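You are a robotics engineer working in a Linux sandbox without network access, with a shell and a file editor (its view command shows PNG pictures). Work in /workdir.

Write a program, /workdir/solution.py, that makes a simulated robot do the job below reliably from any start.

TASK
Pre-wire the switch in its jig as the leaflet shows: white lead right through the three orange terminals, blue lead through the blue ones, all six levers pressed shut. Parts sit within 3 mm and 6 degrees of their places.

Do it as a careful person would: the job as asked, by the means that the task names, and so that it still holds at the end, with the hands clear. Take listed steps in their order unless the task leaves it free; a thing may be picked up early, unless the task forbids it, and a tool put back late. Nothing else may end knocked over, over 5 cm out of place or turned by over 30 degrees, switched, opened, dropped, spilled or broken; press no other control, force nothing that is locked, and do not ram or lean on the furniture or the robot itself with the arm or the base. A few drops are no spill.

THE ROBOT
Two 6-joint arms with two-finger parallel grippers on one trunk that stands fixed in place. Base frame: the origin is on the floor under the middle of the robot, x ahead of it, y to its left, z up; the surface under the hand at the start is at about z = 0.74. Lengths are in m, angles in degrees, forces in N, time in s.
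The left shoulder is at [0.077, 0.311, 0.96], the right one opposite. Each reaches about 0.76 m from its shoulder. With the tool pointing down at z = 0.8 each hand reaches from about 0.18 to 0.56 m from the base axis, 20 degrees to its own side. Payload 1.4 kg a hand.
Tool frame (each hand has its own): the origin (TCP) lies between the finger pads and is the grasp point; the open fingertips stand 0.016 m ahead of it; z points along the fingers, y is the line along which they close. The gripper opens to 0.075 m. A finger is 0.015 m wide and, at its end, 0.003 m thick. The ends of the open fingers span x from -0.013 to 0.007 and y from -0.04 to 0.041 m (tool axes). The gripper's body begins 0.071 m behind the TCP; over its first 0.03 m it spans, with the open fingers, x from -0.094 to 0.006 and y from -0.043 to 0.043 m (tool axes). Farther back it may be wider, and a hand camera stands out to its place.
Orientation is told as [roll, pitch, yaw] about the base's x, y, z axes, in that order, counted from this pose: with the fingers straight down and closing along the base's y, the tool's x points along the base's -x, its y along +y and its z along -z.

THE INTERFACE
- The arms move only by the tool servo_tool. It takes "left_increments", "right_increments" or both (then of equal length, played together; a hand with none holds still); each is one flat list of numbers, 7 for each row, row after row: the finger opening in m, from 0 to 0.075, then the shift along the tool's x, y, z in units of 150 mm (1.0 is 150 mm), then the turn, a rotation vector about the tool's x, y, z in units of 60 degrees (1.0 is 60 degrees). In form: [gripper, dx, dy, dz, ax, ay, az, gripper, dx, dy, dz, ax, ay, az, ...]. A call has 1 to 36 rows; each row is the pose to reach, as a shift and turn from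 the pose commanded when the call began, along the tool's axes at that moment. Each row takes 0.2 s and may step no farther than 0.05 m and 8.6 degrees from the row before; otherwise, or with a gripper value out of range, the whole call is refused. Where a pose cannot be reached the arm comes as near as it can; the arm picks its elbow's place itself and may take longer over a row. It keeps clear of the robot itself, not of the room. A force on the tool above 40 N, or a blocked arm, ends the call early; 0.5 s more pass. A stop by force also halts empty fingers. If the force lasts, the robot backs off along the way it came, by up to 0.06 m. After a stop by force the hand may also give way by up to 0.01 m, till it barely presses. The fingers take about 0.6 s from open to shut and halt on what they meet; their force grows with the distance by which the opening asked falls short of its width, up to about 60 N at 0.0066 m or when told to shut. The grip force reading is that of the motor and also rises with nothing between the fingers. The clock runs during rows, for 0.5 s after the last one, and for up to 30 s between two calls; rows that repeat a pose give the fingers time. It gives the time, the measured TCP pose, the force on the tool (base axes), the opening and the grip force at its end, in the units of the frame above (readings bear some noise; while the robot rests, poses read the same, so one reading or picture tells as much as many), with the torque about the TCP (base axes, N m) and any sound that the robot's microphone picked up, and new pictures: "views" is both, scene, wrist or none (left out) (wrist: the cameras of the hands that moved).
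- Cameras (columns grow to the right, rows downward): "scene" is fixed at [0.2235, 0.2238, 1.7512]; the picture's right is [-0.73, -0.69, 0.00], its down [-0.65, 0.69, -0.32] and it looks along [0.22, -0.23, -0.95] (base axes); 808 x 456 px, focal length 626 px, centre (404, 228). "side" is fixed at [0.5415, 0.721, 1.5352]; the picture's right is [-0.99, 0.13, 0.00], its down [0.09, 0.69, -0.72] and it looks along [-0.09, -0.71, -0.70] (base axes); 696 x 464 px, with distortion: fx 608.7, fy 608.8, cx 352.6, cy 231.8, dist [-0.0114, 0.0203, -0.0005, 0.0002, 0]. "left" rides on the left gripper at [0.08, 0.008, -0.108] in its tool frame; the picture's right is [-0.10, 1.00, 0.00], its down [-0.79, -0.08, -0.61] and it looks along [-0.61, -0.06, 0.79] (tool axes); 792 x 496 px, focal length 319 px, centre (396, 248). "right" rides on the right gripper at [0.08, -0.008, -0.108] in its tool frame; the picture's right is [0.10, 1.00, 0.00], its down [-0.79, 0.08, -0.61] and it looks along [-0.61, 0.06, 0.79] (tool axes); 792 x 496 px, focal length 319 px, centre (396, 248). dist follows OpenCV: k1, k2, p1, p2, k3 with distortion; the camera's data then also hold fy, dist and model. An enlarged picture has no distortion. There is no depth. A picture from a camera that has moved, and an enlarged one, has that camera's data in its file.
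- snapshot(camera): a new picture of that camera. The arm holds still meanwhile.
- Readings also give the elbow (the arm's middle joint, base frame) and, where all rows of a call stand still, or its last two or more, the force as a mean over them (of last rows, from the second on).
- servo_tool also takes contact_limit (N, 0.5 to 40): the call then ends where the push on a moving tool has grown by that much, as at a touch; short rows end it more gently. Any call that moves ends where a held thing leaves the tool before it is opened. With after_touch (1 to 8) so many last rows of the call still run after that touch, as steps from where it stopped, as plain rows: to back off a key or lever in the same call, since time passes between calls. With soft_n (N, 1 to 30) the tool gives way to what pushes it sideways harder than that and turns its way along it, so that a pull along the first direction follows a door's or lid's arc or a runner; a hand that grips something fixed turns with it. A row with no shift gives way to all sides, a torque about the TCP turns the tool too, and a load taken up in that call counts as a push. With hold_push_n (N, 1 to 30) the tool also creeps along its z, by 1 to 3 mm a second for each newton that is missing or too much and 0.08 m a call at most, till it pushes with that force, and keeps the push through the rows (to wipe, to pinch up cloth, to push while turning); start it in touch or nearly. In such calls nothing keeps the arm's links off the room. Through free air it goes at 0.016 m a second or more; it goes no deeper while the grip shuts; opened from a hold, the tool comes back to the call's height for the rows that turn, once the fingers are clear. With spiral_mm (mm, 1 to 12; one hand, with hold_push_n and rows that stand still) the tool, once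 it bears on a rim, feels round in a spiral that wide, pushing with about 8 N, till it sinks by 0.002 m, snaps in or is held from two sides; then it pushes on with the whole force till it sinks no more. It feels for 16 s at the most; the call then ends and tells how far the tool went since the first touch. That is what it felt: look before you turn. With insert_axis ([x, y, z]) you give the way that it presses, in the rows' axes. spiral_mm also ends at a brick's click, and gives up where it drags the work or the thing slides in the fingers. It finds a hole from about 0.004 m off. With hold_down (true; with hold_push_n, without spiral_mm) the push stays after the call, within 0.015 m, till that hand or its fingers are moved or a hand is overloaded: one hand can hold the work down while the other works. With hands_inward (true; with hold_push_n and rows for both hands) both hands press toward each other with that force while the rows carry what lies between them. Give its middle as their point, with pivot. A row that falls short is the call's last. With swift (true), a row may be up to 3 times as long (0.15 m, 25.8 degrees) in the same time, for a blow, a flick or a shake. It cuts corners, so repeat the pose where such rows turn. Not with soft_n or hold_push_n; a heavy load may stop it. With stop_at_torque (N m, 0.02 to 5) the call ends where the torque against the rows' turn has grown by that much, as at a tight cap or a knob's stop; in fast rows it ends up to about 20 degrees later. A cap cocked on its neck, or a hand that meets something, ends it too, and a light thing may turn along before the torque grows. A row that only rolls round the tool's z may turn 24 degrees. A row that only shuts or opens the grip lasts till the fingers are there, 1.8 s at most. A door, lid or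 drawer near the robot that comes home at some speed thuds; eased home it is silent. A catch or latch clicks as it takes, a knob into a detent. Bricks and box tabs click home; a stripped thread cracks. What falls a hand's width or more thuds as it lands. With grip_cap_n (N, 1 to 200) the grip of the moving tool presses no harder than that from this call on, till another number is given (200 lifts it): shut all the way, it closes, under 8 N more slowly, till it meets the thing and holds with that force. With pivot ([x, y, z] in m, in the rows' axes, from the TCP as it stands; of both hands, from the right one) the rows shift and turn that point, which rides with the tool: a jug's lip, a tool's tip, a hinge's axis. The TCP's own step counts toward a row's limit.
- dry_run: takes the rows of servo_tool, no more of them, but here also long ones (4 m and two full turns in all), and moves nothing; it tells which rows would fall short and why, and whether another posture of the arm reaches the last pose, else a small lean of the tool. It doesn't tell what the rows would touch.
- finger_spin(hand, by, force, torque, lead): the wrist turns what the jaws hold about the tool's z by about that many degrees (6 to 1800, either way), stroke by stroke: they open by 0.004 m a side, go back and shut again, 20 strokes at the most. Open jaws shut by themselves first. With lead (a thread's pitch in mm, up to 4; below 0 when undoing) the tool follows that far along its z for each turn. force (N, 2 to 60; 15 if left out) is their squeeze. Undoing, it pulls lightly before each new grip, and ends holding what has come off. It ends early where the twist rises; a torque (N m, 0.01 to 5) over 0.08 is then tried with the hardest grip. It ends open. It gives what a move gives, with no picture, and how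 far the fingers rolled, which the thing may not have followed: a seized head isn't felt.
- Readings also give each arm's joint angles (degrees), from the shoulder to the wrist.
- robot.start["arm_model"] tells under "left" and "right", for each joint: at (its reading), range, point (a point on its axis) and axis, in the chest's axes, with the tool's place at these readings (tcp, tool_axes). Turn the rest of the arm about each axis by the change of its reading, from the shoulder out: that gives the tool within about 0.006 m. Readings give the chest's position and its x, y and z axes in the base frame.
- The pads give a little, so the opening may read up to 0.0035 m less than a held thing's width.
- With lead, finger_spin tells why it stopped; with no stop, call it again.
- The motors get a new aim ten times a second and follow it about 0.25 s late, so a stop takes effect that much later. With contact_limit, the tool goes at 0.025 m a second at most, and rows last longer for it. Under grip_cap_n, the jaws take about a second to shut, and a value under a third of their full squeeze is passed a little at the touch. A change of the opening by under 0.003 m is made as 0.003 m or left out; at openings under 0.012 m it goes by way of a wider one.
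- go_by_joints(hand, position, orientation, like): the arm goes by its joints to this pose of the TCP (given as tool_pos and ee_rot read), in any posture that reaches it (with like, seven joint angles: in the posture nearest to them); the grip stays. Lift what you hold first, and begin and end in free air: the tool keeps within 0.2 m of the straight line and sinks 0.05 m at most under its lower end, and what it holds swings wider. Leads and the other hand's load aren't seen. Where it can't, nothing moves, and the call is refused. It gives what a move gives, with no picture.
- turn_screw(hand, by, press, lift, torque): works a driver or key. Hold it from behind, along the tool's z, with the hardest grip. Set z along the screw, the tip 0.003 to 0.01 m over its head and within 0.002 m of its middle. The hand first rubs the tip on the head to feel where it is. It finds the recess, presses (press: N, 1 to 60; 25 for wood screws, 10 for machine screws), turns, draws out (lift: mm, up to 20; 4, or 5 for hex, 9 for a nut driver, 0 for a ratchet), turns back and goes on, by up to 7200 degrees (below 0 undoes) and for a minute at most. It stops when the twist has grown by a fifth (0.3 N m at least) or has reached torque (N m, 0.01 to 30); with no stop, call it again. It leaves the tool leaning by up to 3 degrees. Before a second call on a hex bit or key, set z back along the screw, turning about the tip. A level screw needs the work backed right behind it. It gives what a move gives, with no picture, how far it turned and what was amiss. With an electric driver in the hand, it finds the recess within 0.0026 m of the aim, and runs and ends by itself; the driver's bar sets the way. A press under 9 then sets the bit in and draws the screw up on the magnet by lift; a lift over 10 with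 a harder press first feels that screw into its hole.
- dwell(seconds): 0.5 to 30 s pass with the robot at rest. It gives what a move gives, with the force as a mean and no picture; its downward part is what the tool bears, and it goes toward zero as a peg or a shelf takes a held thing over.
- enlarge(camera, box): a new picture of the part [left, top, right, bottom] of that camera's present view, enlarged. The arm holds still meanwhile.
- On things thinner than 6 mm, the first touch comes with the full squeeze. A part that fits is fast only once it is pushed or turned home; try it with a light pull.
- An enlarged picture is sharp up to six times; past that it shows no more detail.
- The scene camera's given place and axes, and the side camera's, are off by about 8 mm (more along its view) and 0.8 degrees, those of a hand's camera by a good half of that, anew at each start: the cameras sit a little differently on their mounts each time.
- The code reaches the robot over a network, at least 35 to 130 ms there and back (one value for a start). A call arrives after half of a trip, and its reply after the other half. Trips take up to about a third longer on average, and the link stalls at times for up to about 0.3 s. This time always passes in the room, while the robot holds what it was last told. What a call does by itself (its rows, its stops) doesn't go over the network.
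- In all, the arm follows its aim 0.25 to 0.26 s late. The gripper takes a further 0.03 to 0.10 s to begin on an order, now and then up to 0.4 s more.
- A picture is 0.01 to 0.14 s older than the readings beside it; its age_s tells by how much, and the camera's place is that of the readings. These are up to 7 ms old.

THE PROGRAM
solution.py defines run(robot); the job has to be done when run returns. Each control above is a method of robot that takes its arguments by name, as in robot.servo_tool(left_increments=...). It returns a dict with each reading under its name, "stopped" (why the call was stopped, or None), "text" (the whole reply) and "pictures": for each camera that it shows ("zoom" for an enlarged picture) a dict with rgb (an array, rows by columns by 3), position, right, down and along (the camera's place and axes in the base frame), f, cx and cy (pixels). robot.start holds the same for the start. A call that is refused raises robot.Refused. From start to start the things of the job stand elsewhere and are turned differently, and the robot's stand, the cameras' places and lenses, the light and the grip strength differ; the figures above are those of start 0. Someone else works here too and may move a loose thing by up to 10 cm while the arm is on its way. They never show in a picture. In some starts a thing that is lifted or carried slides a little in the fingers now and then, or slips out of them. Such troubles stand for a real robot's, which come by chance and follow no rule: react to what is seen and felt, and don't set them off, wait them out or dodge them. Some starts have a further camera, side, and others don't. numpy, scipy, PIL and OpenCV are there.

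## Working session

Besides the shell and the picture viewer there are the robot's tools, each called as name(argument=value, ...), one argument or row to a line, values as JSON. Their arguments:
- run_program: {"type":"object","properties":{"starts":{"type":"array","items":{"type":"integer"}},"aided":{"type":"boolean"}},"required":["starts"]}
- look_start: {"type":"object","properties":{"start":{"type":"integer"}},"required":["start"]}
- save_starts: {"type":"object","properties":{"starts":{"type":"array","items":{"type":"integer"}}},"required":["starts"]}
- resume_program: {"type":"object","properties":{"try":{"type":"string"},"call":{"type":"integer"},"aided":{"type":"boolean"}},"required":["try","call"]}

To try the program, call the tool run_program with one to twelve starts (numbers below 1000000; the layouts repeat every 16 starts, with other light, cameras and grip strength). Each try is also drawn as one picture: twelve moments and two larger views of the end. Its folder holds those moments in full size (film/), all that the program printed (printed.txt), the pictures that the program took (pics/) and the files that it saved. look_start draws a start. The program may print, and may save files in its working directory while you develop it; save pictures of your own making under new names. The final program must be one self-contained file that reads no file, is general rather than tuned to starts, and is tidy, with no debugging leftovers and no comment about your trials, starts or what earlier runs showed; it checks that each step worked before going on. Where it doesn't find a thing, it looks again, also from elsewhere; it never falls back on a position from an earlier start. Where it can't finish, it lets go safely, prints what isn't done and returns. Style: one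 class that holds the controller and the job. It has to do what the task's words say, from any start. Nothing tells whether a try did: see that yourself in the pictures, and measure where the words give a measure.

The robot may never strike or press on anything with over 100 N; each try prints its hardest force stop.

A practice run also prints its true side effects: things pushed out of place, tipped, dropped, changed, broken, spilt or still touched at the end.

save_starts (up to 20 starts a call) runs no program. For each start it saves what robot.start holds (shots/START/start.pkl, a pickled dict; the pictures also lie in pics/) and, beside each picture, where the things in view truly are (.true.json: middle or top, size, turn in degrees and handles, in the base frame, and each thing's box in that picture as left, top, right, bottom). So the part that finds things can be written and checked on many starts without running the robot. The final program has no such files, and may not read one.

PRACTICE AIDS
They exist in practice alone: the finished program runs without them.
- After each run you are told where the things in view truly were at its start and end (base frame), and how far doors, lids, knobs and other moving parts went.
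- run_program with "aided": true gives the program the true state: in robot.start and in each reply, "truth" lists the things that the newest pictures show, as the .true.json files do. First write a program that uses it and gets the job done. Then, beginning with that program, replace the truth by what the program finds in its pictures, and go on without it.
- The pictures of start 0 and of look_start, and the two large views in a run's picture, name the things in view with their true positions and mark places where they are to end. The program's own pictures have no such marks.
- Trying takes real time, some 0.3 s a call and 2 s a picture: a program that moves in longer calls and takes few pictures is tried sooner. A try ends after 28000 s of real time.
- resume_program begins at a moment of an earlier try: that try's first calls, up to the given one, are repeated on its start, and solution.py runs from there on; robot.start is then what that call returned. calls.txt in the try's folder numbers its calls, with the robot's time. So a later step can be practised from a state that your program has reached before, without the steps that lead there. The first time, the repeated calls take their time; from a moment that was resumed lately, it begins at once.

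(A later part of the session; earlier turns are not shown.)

View /tmp/m0.png

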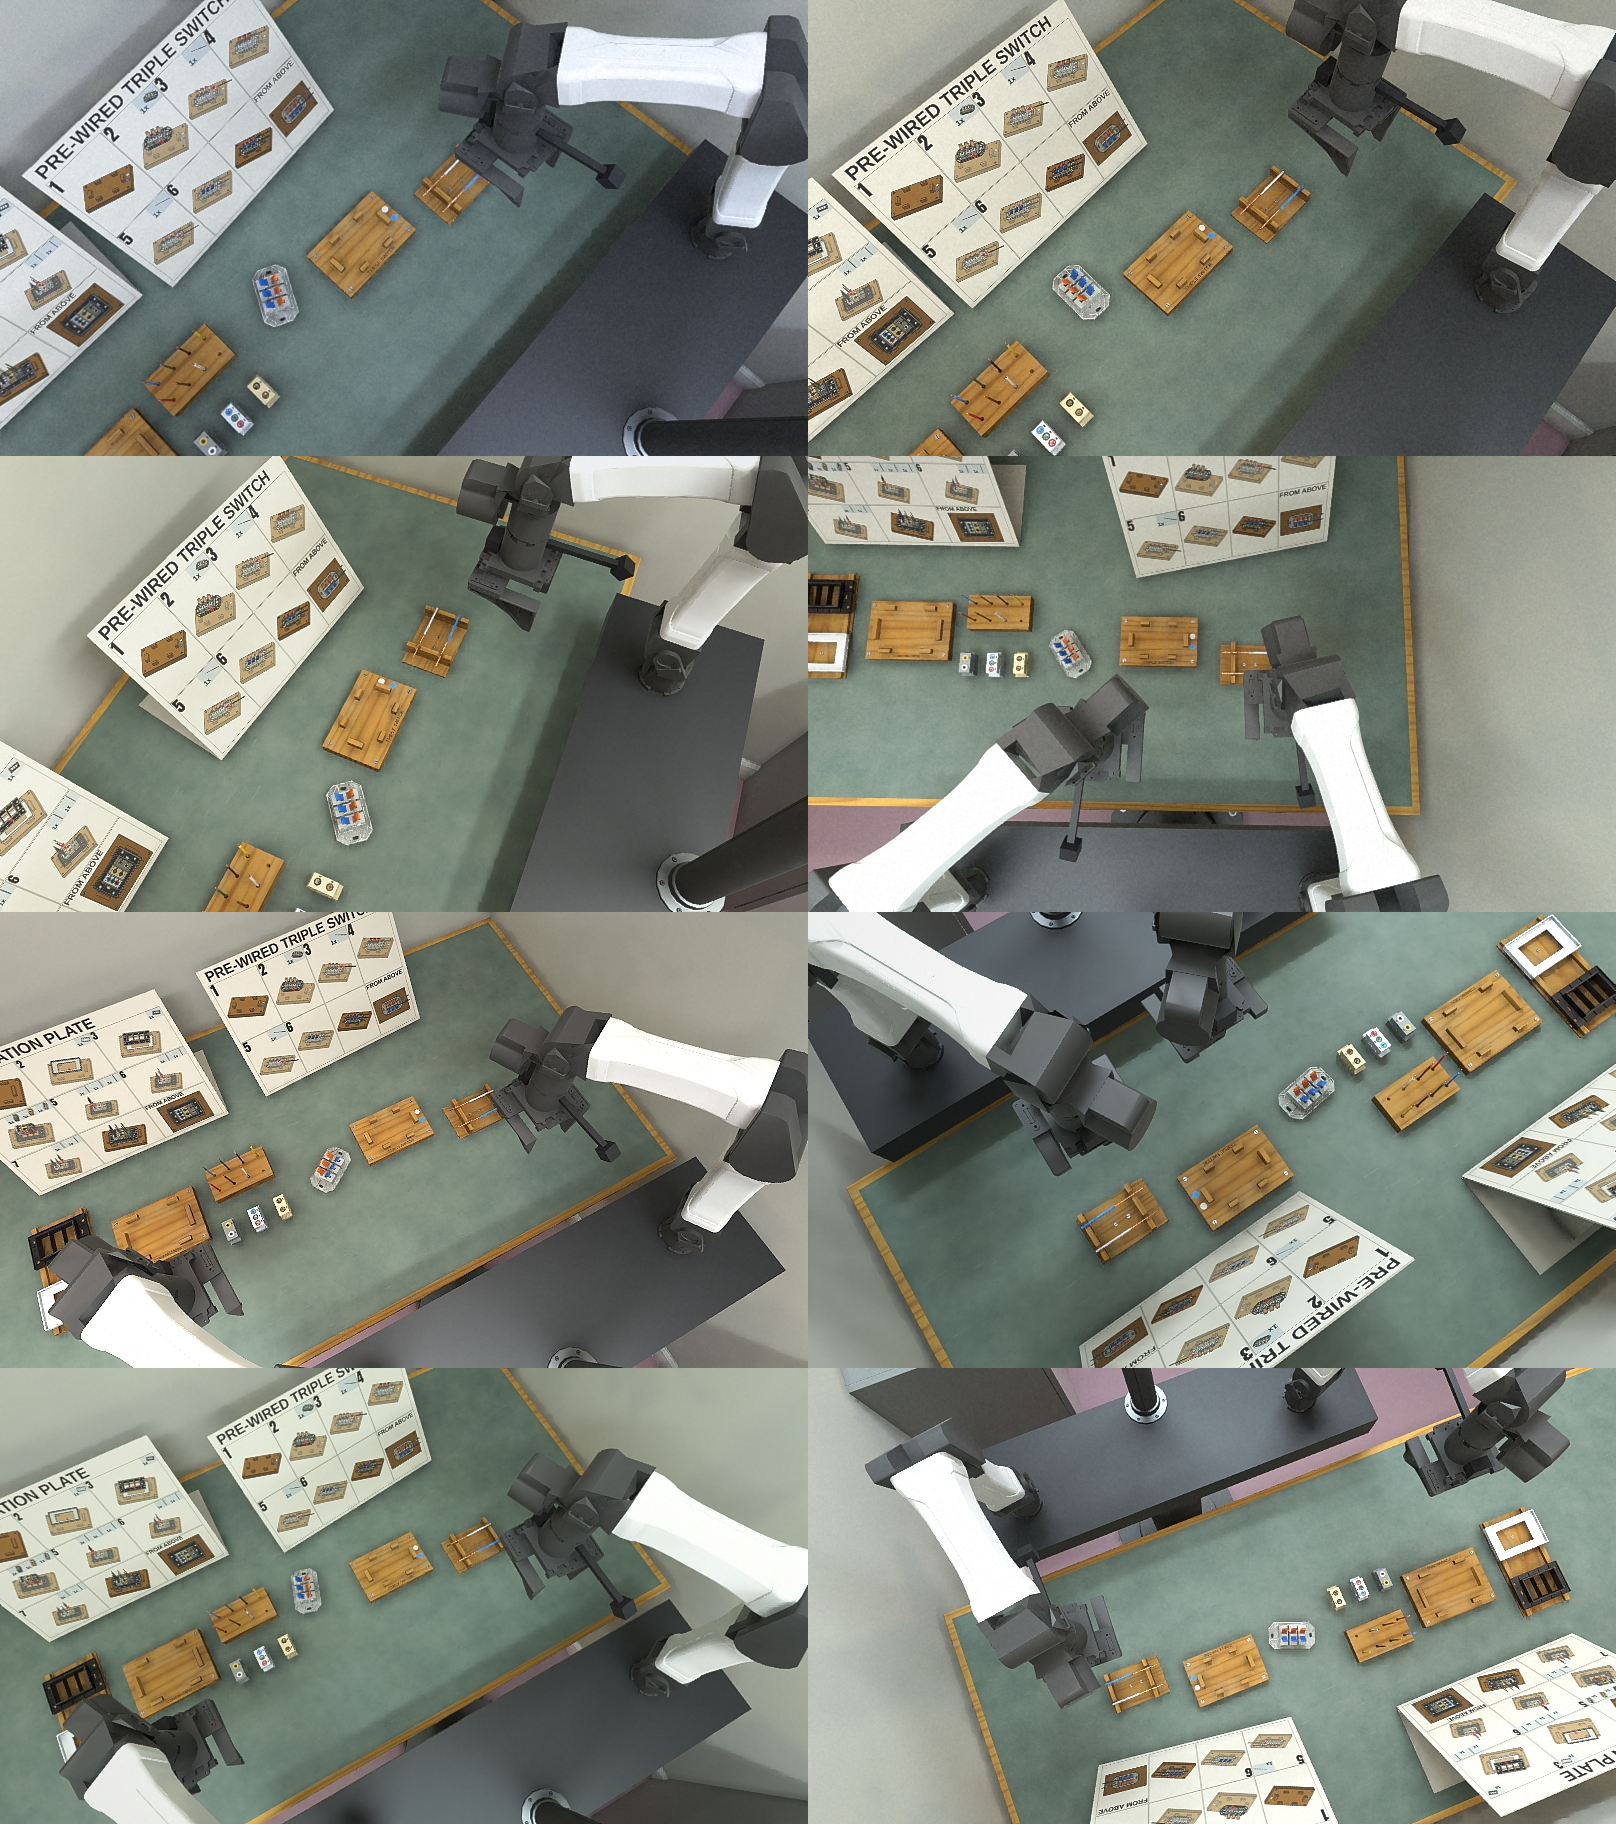

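View /tmp/m1.png

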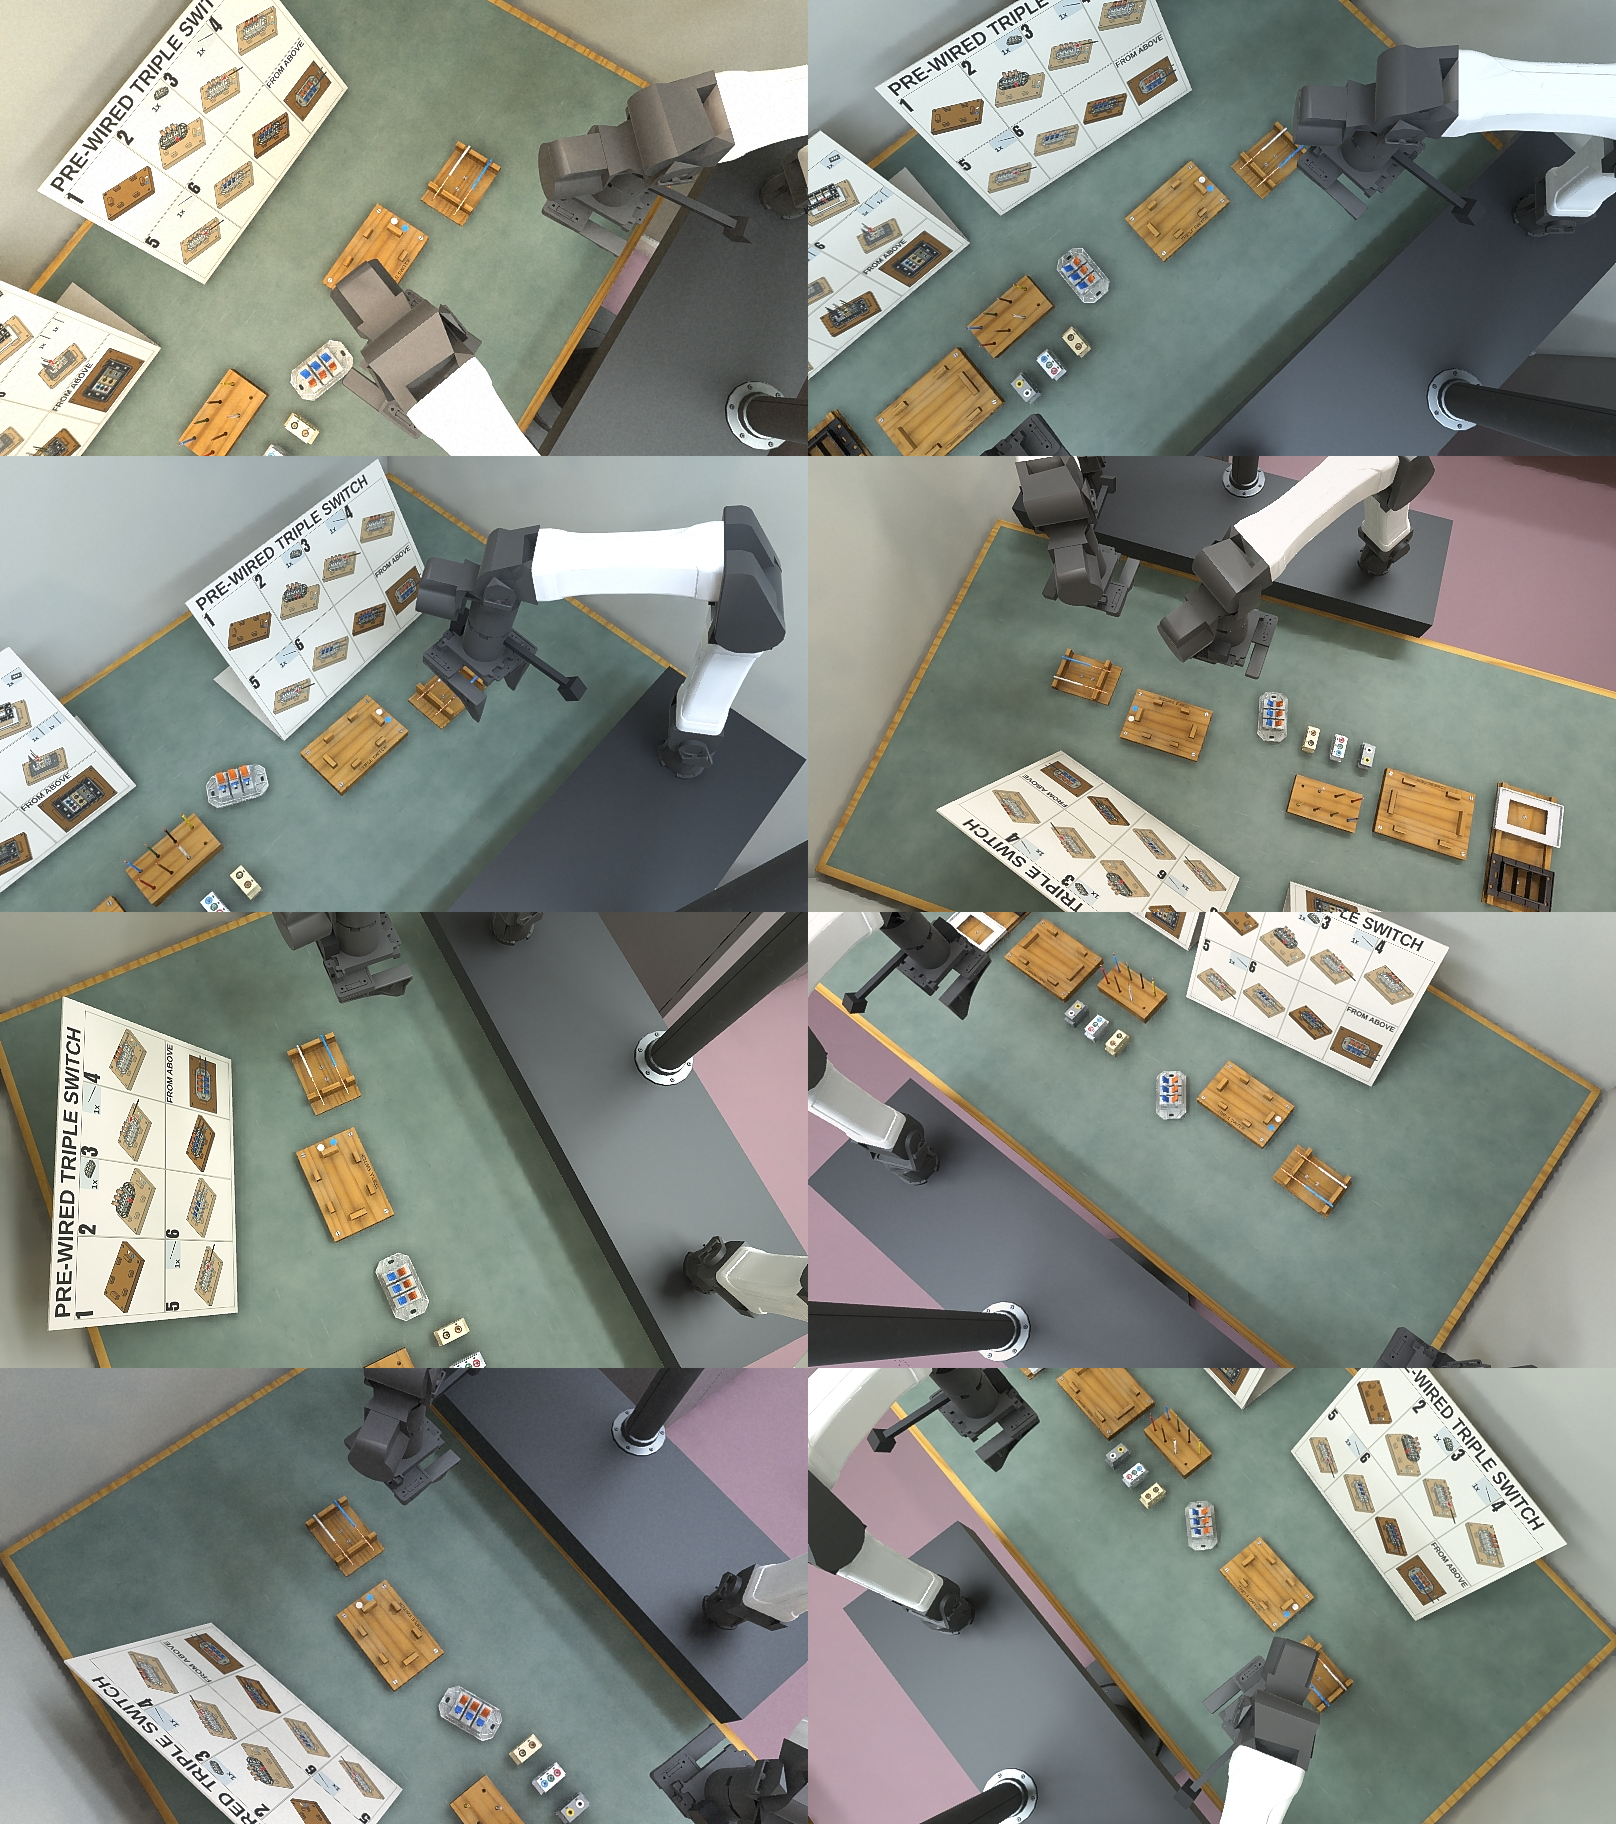

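```bash
cd /workdir; cat > solution.py <<'EOF'
import numpy as np, cv2
def run(robot):
    print([m for m in dir(robot) if not m.startswith('_')])
    def z(cam, box, name):
        r = robot.enlarge(camera=cam, box=box)
        p = r['pictures']['zoom']
        print(name, {k:(v if k!='rgb' else v.shape) for k,v in p.items()}, r['text'])
    z('scene',[20,0,340,290],'leaf')
    z('scene',[60,100,210,230],'leaf12')
    z('scene',[170,10,290,130],'leaf34')
    z('scene',[140,150,260,280],'leaf56')
    z('scene',[215,70,335,180],'leaf78')
    z('scene',[235,255,315,335],'switch')
    z('scene',[300,185,425,305],'jig')
    z('side',[280,335,370,405],'switch')
    z('side',[295,240,395,340],'jig')
    z('side',[320,170,395,245],'rack')
    z('right',[580,270,690,350],'switch')
    z('right',[325,175,455,280],'rack')
EOF
```

```text
(no output)
```

run_program(
  starts=[0],
  aided=true,
)

```text
start 0: the program ran to its end; ended at 2 s after 12 calls; force stops 0; side effects: none; picture: runs/002_start0/film.png
truly, at the start (base frame, m): lever-terminal switch middle [0.519, 0.211, 0.754], turned 152.0 degrees; white bridge lead middle [0.452, -0.14, 0.765], turned -90.0 degrees; blue bridge lead middle [0.408, -0.14, 0.765], turned -90.0 degrees; grey bell push module middle [0.42, 0.44, 0.757], turned -90.0 degrees; white socket module middle [0.42, 0.385, 0.757], turned -90.0 degrees; cream switch module middle [0.42, 0.33, 0.757], turned -90.0 degrees; red pigtail middle [0.511, 0.434, 0.788], turned -90.0 degrees; brown pigtail middle [0.511, 0.402, 0.788], turned -90.0 degrees; white pigtail middle [0.512, 0.368, 0.788], turned -90.0 degrees; blue pigtail middle [0.547, 0.434, 0.788], turned -90.0 degrees; green pigtail middle [0.547, 0.4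, 0.788], turned -90.0 degrees; black pigtail middle [0.548, 0.368, 0.788], turned -90.0 degrees; yellow pigtail middle [0.548, 0.336, 0.788], turned -90.0 degrees; first blue terminal lever middle [0.506, 0.229, 0.776], turned to 60.0 degrees (shut 0.0, open 60.0); first orange terminal lever middle [0.498, 0.212, 0.776], turned to 60.0 degrees (shut 0.0, open 60.0); white face plate middle [0.44, 0.755, 0.757], turned -90.0 degrees
truly, at the end (base frame, m): lever-terminal switch middle [0.519, 0.211, 0.754], turned 152.0 degrees; white bridge lead middle [0.452, -0.14, 0.765], turned -90.0 degrees; blue bridge lead middle [0.408, -0.14, 0.765], turned -90.0 degrees; grey bell push module middle [0.42, 0.44, 0.757], turned -90.0 degrees; white socket module middle [0.42, 0.385, 0.757], turned -90.0 degrees; cream switch module middle [0.42, 0.33, 0.757], turned -90.0 degrees; red pigtail middle [0.511, 0.434, 0.788], turned -90.0 degrees; brown pigtail middle [0.511, 0.402, 0.788], turned -90.0 degrees; white pigtail middle [0.512, 0.368, 0.788], turned -90.0 degrees; blue pigtail middle [0.547, 0.434, 0.788], turned -90.0 degrees; green pigtail middle [0.547, 0.4, 0.788], turned -90.0 degrees; black pigtail middle [0.548, 0.368, 0.788], turned -90.0 degrees; yellow pigtail middle [0.548, 0.336, 0.788], turned -90.0 degrees; first blue terminal lever middle [0.506, 0.229, 0.776], turned to 60.0 degrees (shut 0.0, open 60.0); first orange terminal lever middle [0.498, 0.212, 0.776], turned to 60.0 degrees (shut 0.0, open 60.0); white face plate middle [0.44, 0.755, 0.757], turned -90.0 degrees
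truly, parts that move: first blue terminal lever turns from 0 (shut) to 60 (open) degrees: 60 at the start, 60 to 60 on the way, 60 at the end; first orange terminal lever turns from 0 (shut) to 60 (open) degrees: 60 at the start, 60 to 60 on the way, 60 at the end
n f, cx and cy of its own
leaf78 {'position': array([0.2235, 0.2238, 1.7512]), 'right': array([-0.7284, -0.6851,  0.    ]), 'down': array([-0.6497,  0.6907, -0.3176]), 'along': array([ 0.2176, -0.2313, -0.9482]), 'f': 2596.8, 'cx': 938.8, 'cy': 655.0, 'age_s': 0.096, 'rgb': (456, 808, 3)} 4.15 times; it has an f, cx and cy of its own
switch {'position': array([0.2235, 0.2238, 1.7512]), 'right': array([-0.7284, -0.6851,  0.    ]), 'down': array([-0.6497,  0.6907, -0.3176]), 'along': array([ 0.2176, -0.2313, -0.9482]), 'f': 3570.6, 'cx': 1139.3, 'cy': -153.9, 'age_s': 0.1, 'rgb': (456, 808, 3)} 5.70 times; it has an f, cx and cy of its own
jig {'position': array([0.2235, 0.2238, 1.7512]), 'right': array([-0.7284, -0.6851,  0.    ]), 'down': array([-0.6497,  0.6907, -0.3176]), 'along': array([ 0.2176, -0.2313, -0.9482]), 'f': 2380.4, 'cx': 561.7, 'cy': 163.4, 'age_s': 0.093, 'rgb': (456, 808, 3)} 3.80 times; it has an f, cx and cy of its own
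switch {'position': array([0.5415, 0.721 , 1.5352]), 'right': array([-0.9913,  0.1315,  0.    ]), 'down': array([ 0.0915,  0.6902, -0.7178]), 'along': array([-0.0944, -0.7116, -0.6963]), 'f': 3986.0, 'cx': 529.2, 'cy': -676.1, 'age_s': 0.101, 'rgb': (460, 696, 3)} 6.55 times; it has an f, cx and cy of its own
jig {'position': array([0.5415, 0.721 , 1.5352]), 'right': array([-0.9913,  0.1315,  0.    ]), 'down': array([ 0.0915,  0.6902, -0.7178]), 'along': array([-0.0944, -0.7116, -0.6963]), 'f': 2797.0, 'cx': 382.9, 'cy': -37.9, 'age_s': 0.084, 'rgb': (460, 696, 3)} 4.60 times; it has an f, cx and cy of its own
rack {'position': array([0.5415, 0.721 , 1.5352]), 'right': array([-0.9913,  0.1315,  0.    ]), 'down': array([ 0.0915,  0.6902, -0.7178]), 'along': array([-0.0944, -0.7116, -0.6963]), 'f': 3730.3, 'cx': 317.9, 'cy': 378.7, 'age_s': 0.078, 'rgb': (460, 696, 3)} 6.13 times; it has an f, cx and cy of its own
switch {'position': array([ 0.2259, -0.1403,  1.0733]), 'right': array([-0.1066,  0.9942,  0.0119]), 'down': array([0.7856, 0.0768, 0.614 ]), 'along': array([ 0.6095,  0.0748, -0.7893]), 'f': 1977.0, 'cx': -1085.8, 'cy': -136.4, 'age_s': 0.072, 'rgb': (496, 792, 3)} 6.20 times; it has an f, cx and cy of its own
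rack {'position': array([ 0.2259, -0.1403,  1.0733]), 'right': array([-0.1066,  0.9942,  0.0119]), 'down': array([0.7856, 0.0768, 0.614 ]), 'along': array([ 0.6095,  0.0748, -0.7893]), 'f': 1506.3, 'cx': 424.3, 'cy': 344.8, 'age_s': 0.079, 'rgb': (496, 792, 3)} 4.72 times; it has an f, cx and cy of its own
```

```bash
cd /workdir; ls runs/ runs/002_start0 runs/002_start0/*/; cat runs/002_start0/calls.txt; head -3 runs/002_start0/printed.txt
cat > mont.py <<'EOF'
import sys
from PIL import Image
def mont(files, out, cols=2, scale=1.0):
    ims=[Image.open(f).convert('RGB') for f in files]
    w=max(i.width for i in ims); h=max(i.height for i in ims)
    w=int(w*scale); h=int(h*scale)
    rows=(len(ims)+cols-1)//cols
    W=Image.new('RGB',(w*cols,h*rows))
    for k,i in enumerate(ims):
        if scale!=1: i=i.resize((int(i.width*scale),int(i.height*scale)),Image.LANCZOS)
        W.paste(i,((k%cols)*w,(k//cols)*h))
    W.save(out)
if __name__=='__main__':
    mont(sys.argv[4:],sys.argv[1],int(sys.argv[2]),float(sys.argv[3]))
EOF
python3 mont.py /tmp/a.png 2 1 $(ls runs/002_start0/pics/*zoom*.png | head -6); python3 mont.py /tmp/b.png 2 1 $(ls runs/002_start0/pics/*zoom*.png | tail -6)
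```

```text
runs/:
002_start0

runs/002_start0:
calls.txt
film
film.png
pics
printed.txt
solution.py

runs/002_start0/film/:
00_0s.png
01_0s.png
02_0s.png
03_0s.png
04_0s.png
05_0s.png
06_2s.png
07_2s.png
08_2s.png
09_2s.png
10_2s.png
11_2s.png

runs/002_start0/pics/:
000_left.json
000_left.png
000_right.json
000_right.png
000_scene.json
000_scene.png
000_side.json
000_side.png
001_zoom.json
001_zoom.png
002_zoom.json
002_zoom.png
003_zoom.json
003_zoom.png
004_zoom.json
004_zoom.png
005_zoom.json
005_zoom.png
006_zoom.json
006_zoom.png
007_zoom.json
007_zoom.png
008_zoom.json
008_zoom.png
009_zoom.json
009_zoom.png
010_zoom.json
010_zoom.png
011_zoom.json
011_zoom.png
012_zoom.json
012_zoom.png
1 0.1 s enlarge
2 0.3 s enlarge
3 0.4 s enlarge
4 0.5 s enlarge
5 0.7 s enlarge
6 0.9 s enlarge
7 1.0 s enlarge
8 1.2 s enlarge
9 1.3 s enlarge
10 1.5 s enlarge
11 1.6 s enlarge
12 1.8 s enlarge
['Refused', 'start']
leaf {'position': array([0.2235, 0.2238, 1.7512]), 'right': array([-0.7284, -0.6851,  0.    ]), 'down': array([-0.6497,  0.6907, -0.3176]), 'along': array([ 0.2176, -0.2313, -0.9482]), 'f': 985.0, 'cx': 635.3, 'cy': 358.5, 'age_s': 0.072, 'rgb': (456, 808, 3)} 1.57 times; it has an f, cx and cy of its own
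leaf12 {'position': array([0.2235, 0.2238, 1.7512]), 'right': array([-0.7284, -0.6851,  0.    ]), 'down': array([-0.6497,  0.6907, -0.3176]), 'along': array([ 0.2176, -0.2313, -0.9482]), 'f': 2197.3, 'cx': 1347.6, 'cy': 449.0, 'age_s': 0.099, 'rgb': (456, 808, 3)} 3.51 times; it has an f, cx and cy of its own
```

View /tmp/a.png

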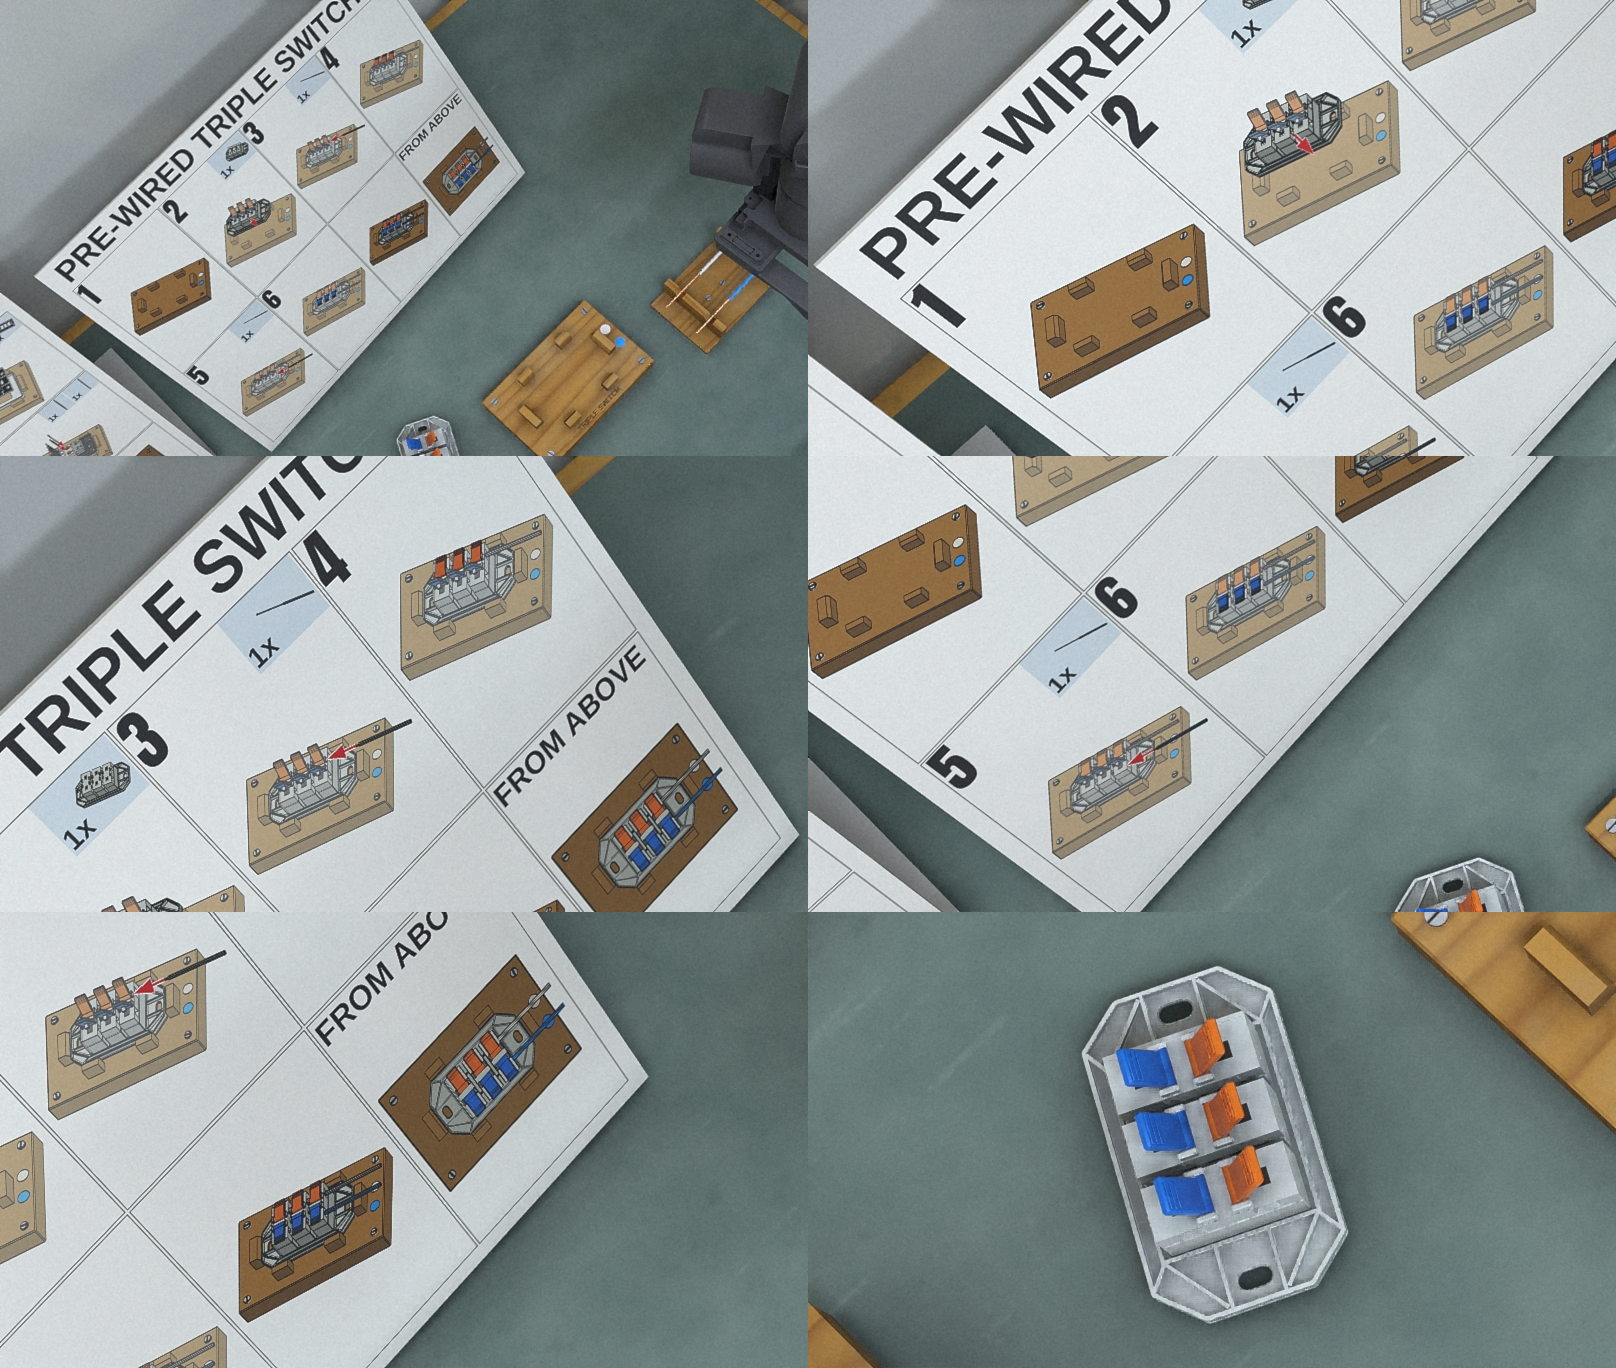

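View /tmp/b.png

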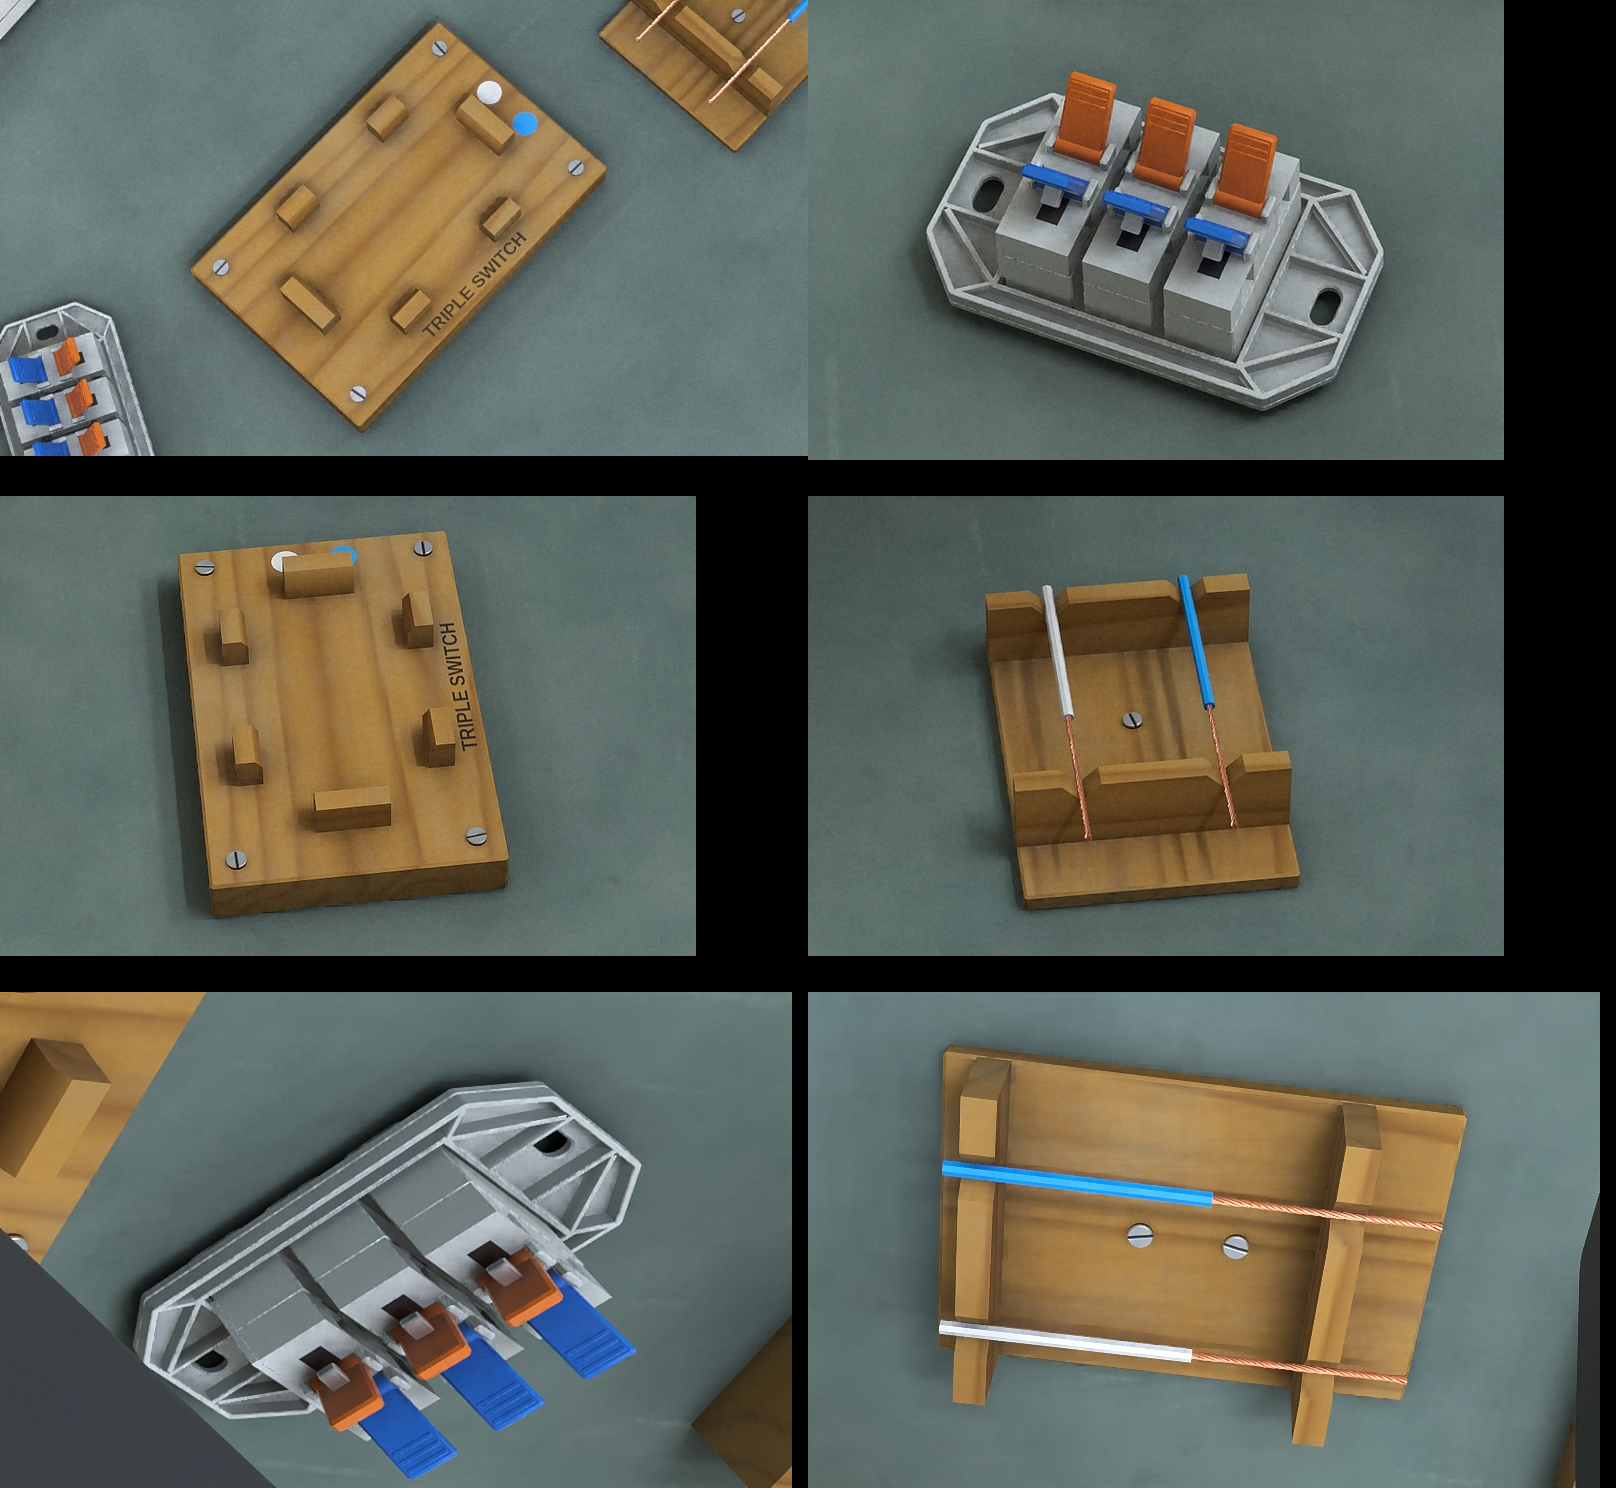

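```bash
cd /workdir; mkdir -p dev; cat > dev/base0.py <<'EOF'
import numpy as np, cv2, pickle, time
from scipy.spatial.transform import Rotation as Rot
R0 = np.diag([-1., 1., -1.])
def rpy2R(a): return Rot.from_euler('xyz', a, degrees=True).as_matrix() @ R0
def R2rpy(R): return Rot.from_matrix(R @ R0).as_euler('xyz', degrees=True)
class Dev:
    def __init__(s, robot):
        s.robot = robot; s.last = robot.start; s.log = []
        s.cmd = {h: s.pose(h) for h in ('left', 'right')}
        s.grip = {h: s.last[h + '_gripper_width'] for h in ('left', 'right')}
    def pose(s, h): return np.array(s.last[h + '_tool_pos']), rpy2R(s.last[h + '_ee_rot'])
    def rec(s, tag, r):
        s.log.append((tag, {k: v for k, v in r.items()}, {h: (c[0].copy(), c[1].copy()) for h, c in s.cmd.items()}))
    def save(s): pickle.dump(s.log, open('log.pkl', 'wb'))
    def move(s, h, p, R=None, grip=None, step=0.03, ang=7, hold=0, tag='move', **kw):
        p0, Rc = s.cmd[h]
        if R is None: R = Rc
        if grip is not None: s.grip[h] = grip
        d = Rc.T @ (np.array(p) - p0); w = Rot.from_matrix(Rc.T @ R).as_rotvec(degrees=True)
        n = max(1, int(np.ceil(max(np.linalg.norm(d) / step, np.linalg.norm(w) / ang))))
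        rows = []
        for i in list(range(1, n + 1)) + [n] * hold:
            rows += [s.grip[h], *(d * i / n / .15), *(w * i / n / 60)]
        r = s.robot.servo_tool(**{h + '_increments': [float(v) for v in rows]}, **kw)
        s.cmd[h] = (np.array(p, float), R); s.last = r; s.rec(tag, r)
        pm, Rm = s.pose(h)
        print(tag, h, 't', r['time_s'], 'cmd', np.round(p, 4), np.round(R2rpy(R), 1), 'err mm', np.round((pm - p) * 1000, 1), 'deg', np.round(Rot.from_matrix(Rm @ R.T).as_rotvec(degrees=True), 1), 'F', r[h + '_contact_force'], 'q', r[h + '_joint angles'], r['stopped'])
        return r
    def joints(s, h, p, rpy, **kw):
        r = s.robot.go_by_joints(hand=h, position=[float(v) for v in p], orientation=[float(v) for v in rpy], **kw)
        s.cmd[h] = (np.array(p, float), rpy2R(rpy)); s.last = r; s.rec('joints', r)
        pm, Rm = s.pose(h); R = rpy2R(rpy)
        print('joints', h, 't', r['time_s'], 'cmd', np.round(p, 4), rpy, 'err mm', np.round((pm - p) * 1000, 1), 'deg', np.round(Rot.from_matrix(Rm @ R.T).as_rotvec(degrees=True), 1), 'F', r[h + '_contact_force'], 'q', r[h + '_joint angles'], r['stopped'])
        return r
    def snap(s, c, tag='snap'):
        r = s.robot.snapshot(camera=c); s.rec(tag, r); return list(r['pictures'].values())[0]
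    def zoom(s, c, box, tag='zoom'):
        r = s.robot.enlarge(camera=c, box=[int(b) for b in box]); s.rec(tag, r); return r['pictures']['zoom']
    def zoom_at(s, c, pic, P, z):
        d = np.array(P) - pic['position']; u = pic['cx'] + pic['f'] * (d @ pic['right']) / (d @ pic['along']); v = pic['cy'] + pic['f'] * (d @ pic['down']) / (d @ pic['along'])
        H, W = pic['rgb'].shape[:2]; w = W / z / 2; h = H / z / 2
        u = np.clip(u, w, W - w); v = np.clip(v, h, H - h)
        return s.zoom(c, [u - w, v - h, u + w, v + h])
EOF
cat dev/base0.py > solution.py; cat >> solution.py <<'EOF'
def run(robot):
    d = Dev(robot)
    T = {t['name']: t for t in robot.start['truth']['things']} if isinstance(robot.start['truth'], dict) else {t['name']: t for t in robot.start['truth']}
    print(robot.start['truth'])
    sw = np.array(T['lever-terminal switch']['centre'])
    # right hand: look at the switch's end from the jig side
    d.move('left', [0.28, 0.42, 0.98], rpy2R([0,0,0]))
    jig = np.array([0.43, -0.08, 0.76])
    def look(h, P, dist, az, el, zs=(2.5,)):
        # camera looks at P from azimuth az (direction of view), elevation el
        R = Rot.from_euler('z', az, degrees=True).as_matrix() @ Rot.from_euler('y', -(52.4 - el), degrees=True).as_matrix() @ R0
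        cam = np.array([0.08, -0.008 if h == 'right' else 0.008, -0.108])
        view = R @ np.array([-0.45, 0, 0.89])
        p = P - view * dist - R @ cam
        d.move(h, p, R, hold=1)
        pic = d.snap(h)
        for z in zs: d.zoom_at(h, pic, P, z)
    for az, el in [(0, 52), (45, 52), (90, 52), (90, 30), (70, 15)]:
        look('right', jig, 0.24, az, el, (1.7,))
    d.move('right', d.cmd['right'][0] + [0, 0, 0.05])
    for az, el in [(90, 52), (90, 30), (75, 10)]:
        look('right', sw, 0.22, az, el, (3,))
    d.move('right', [0.3, -0.25, 0.96], rpy2R([0,0,0]))
    for az, el in [(0, 52), (0, 75), (0, 20), (-45, 40), (-80, 30), (-80, 15)]:
        look('left', sw, 0.22, az, el, (3,))
    d.save()
EOF
```

```text
(no output)
```

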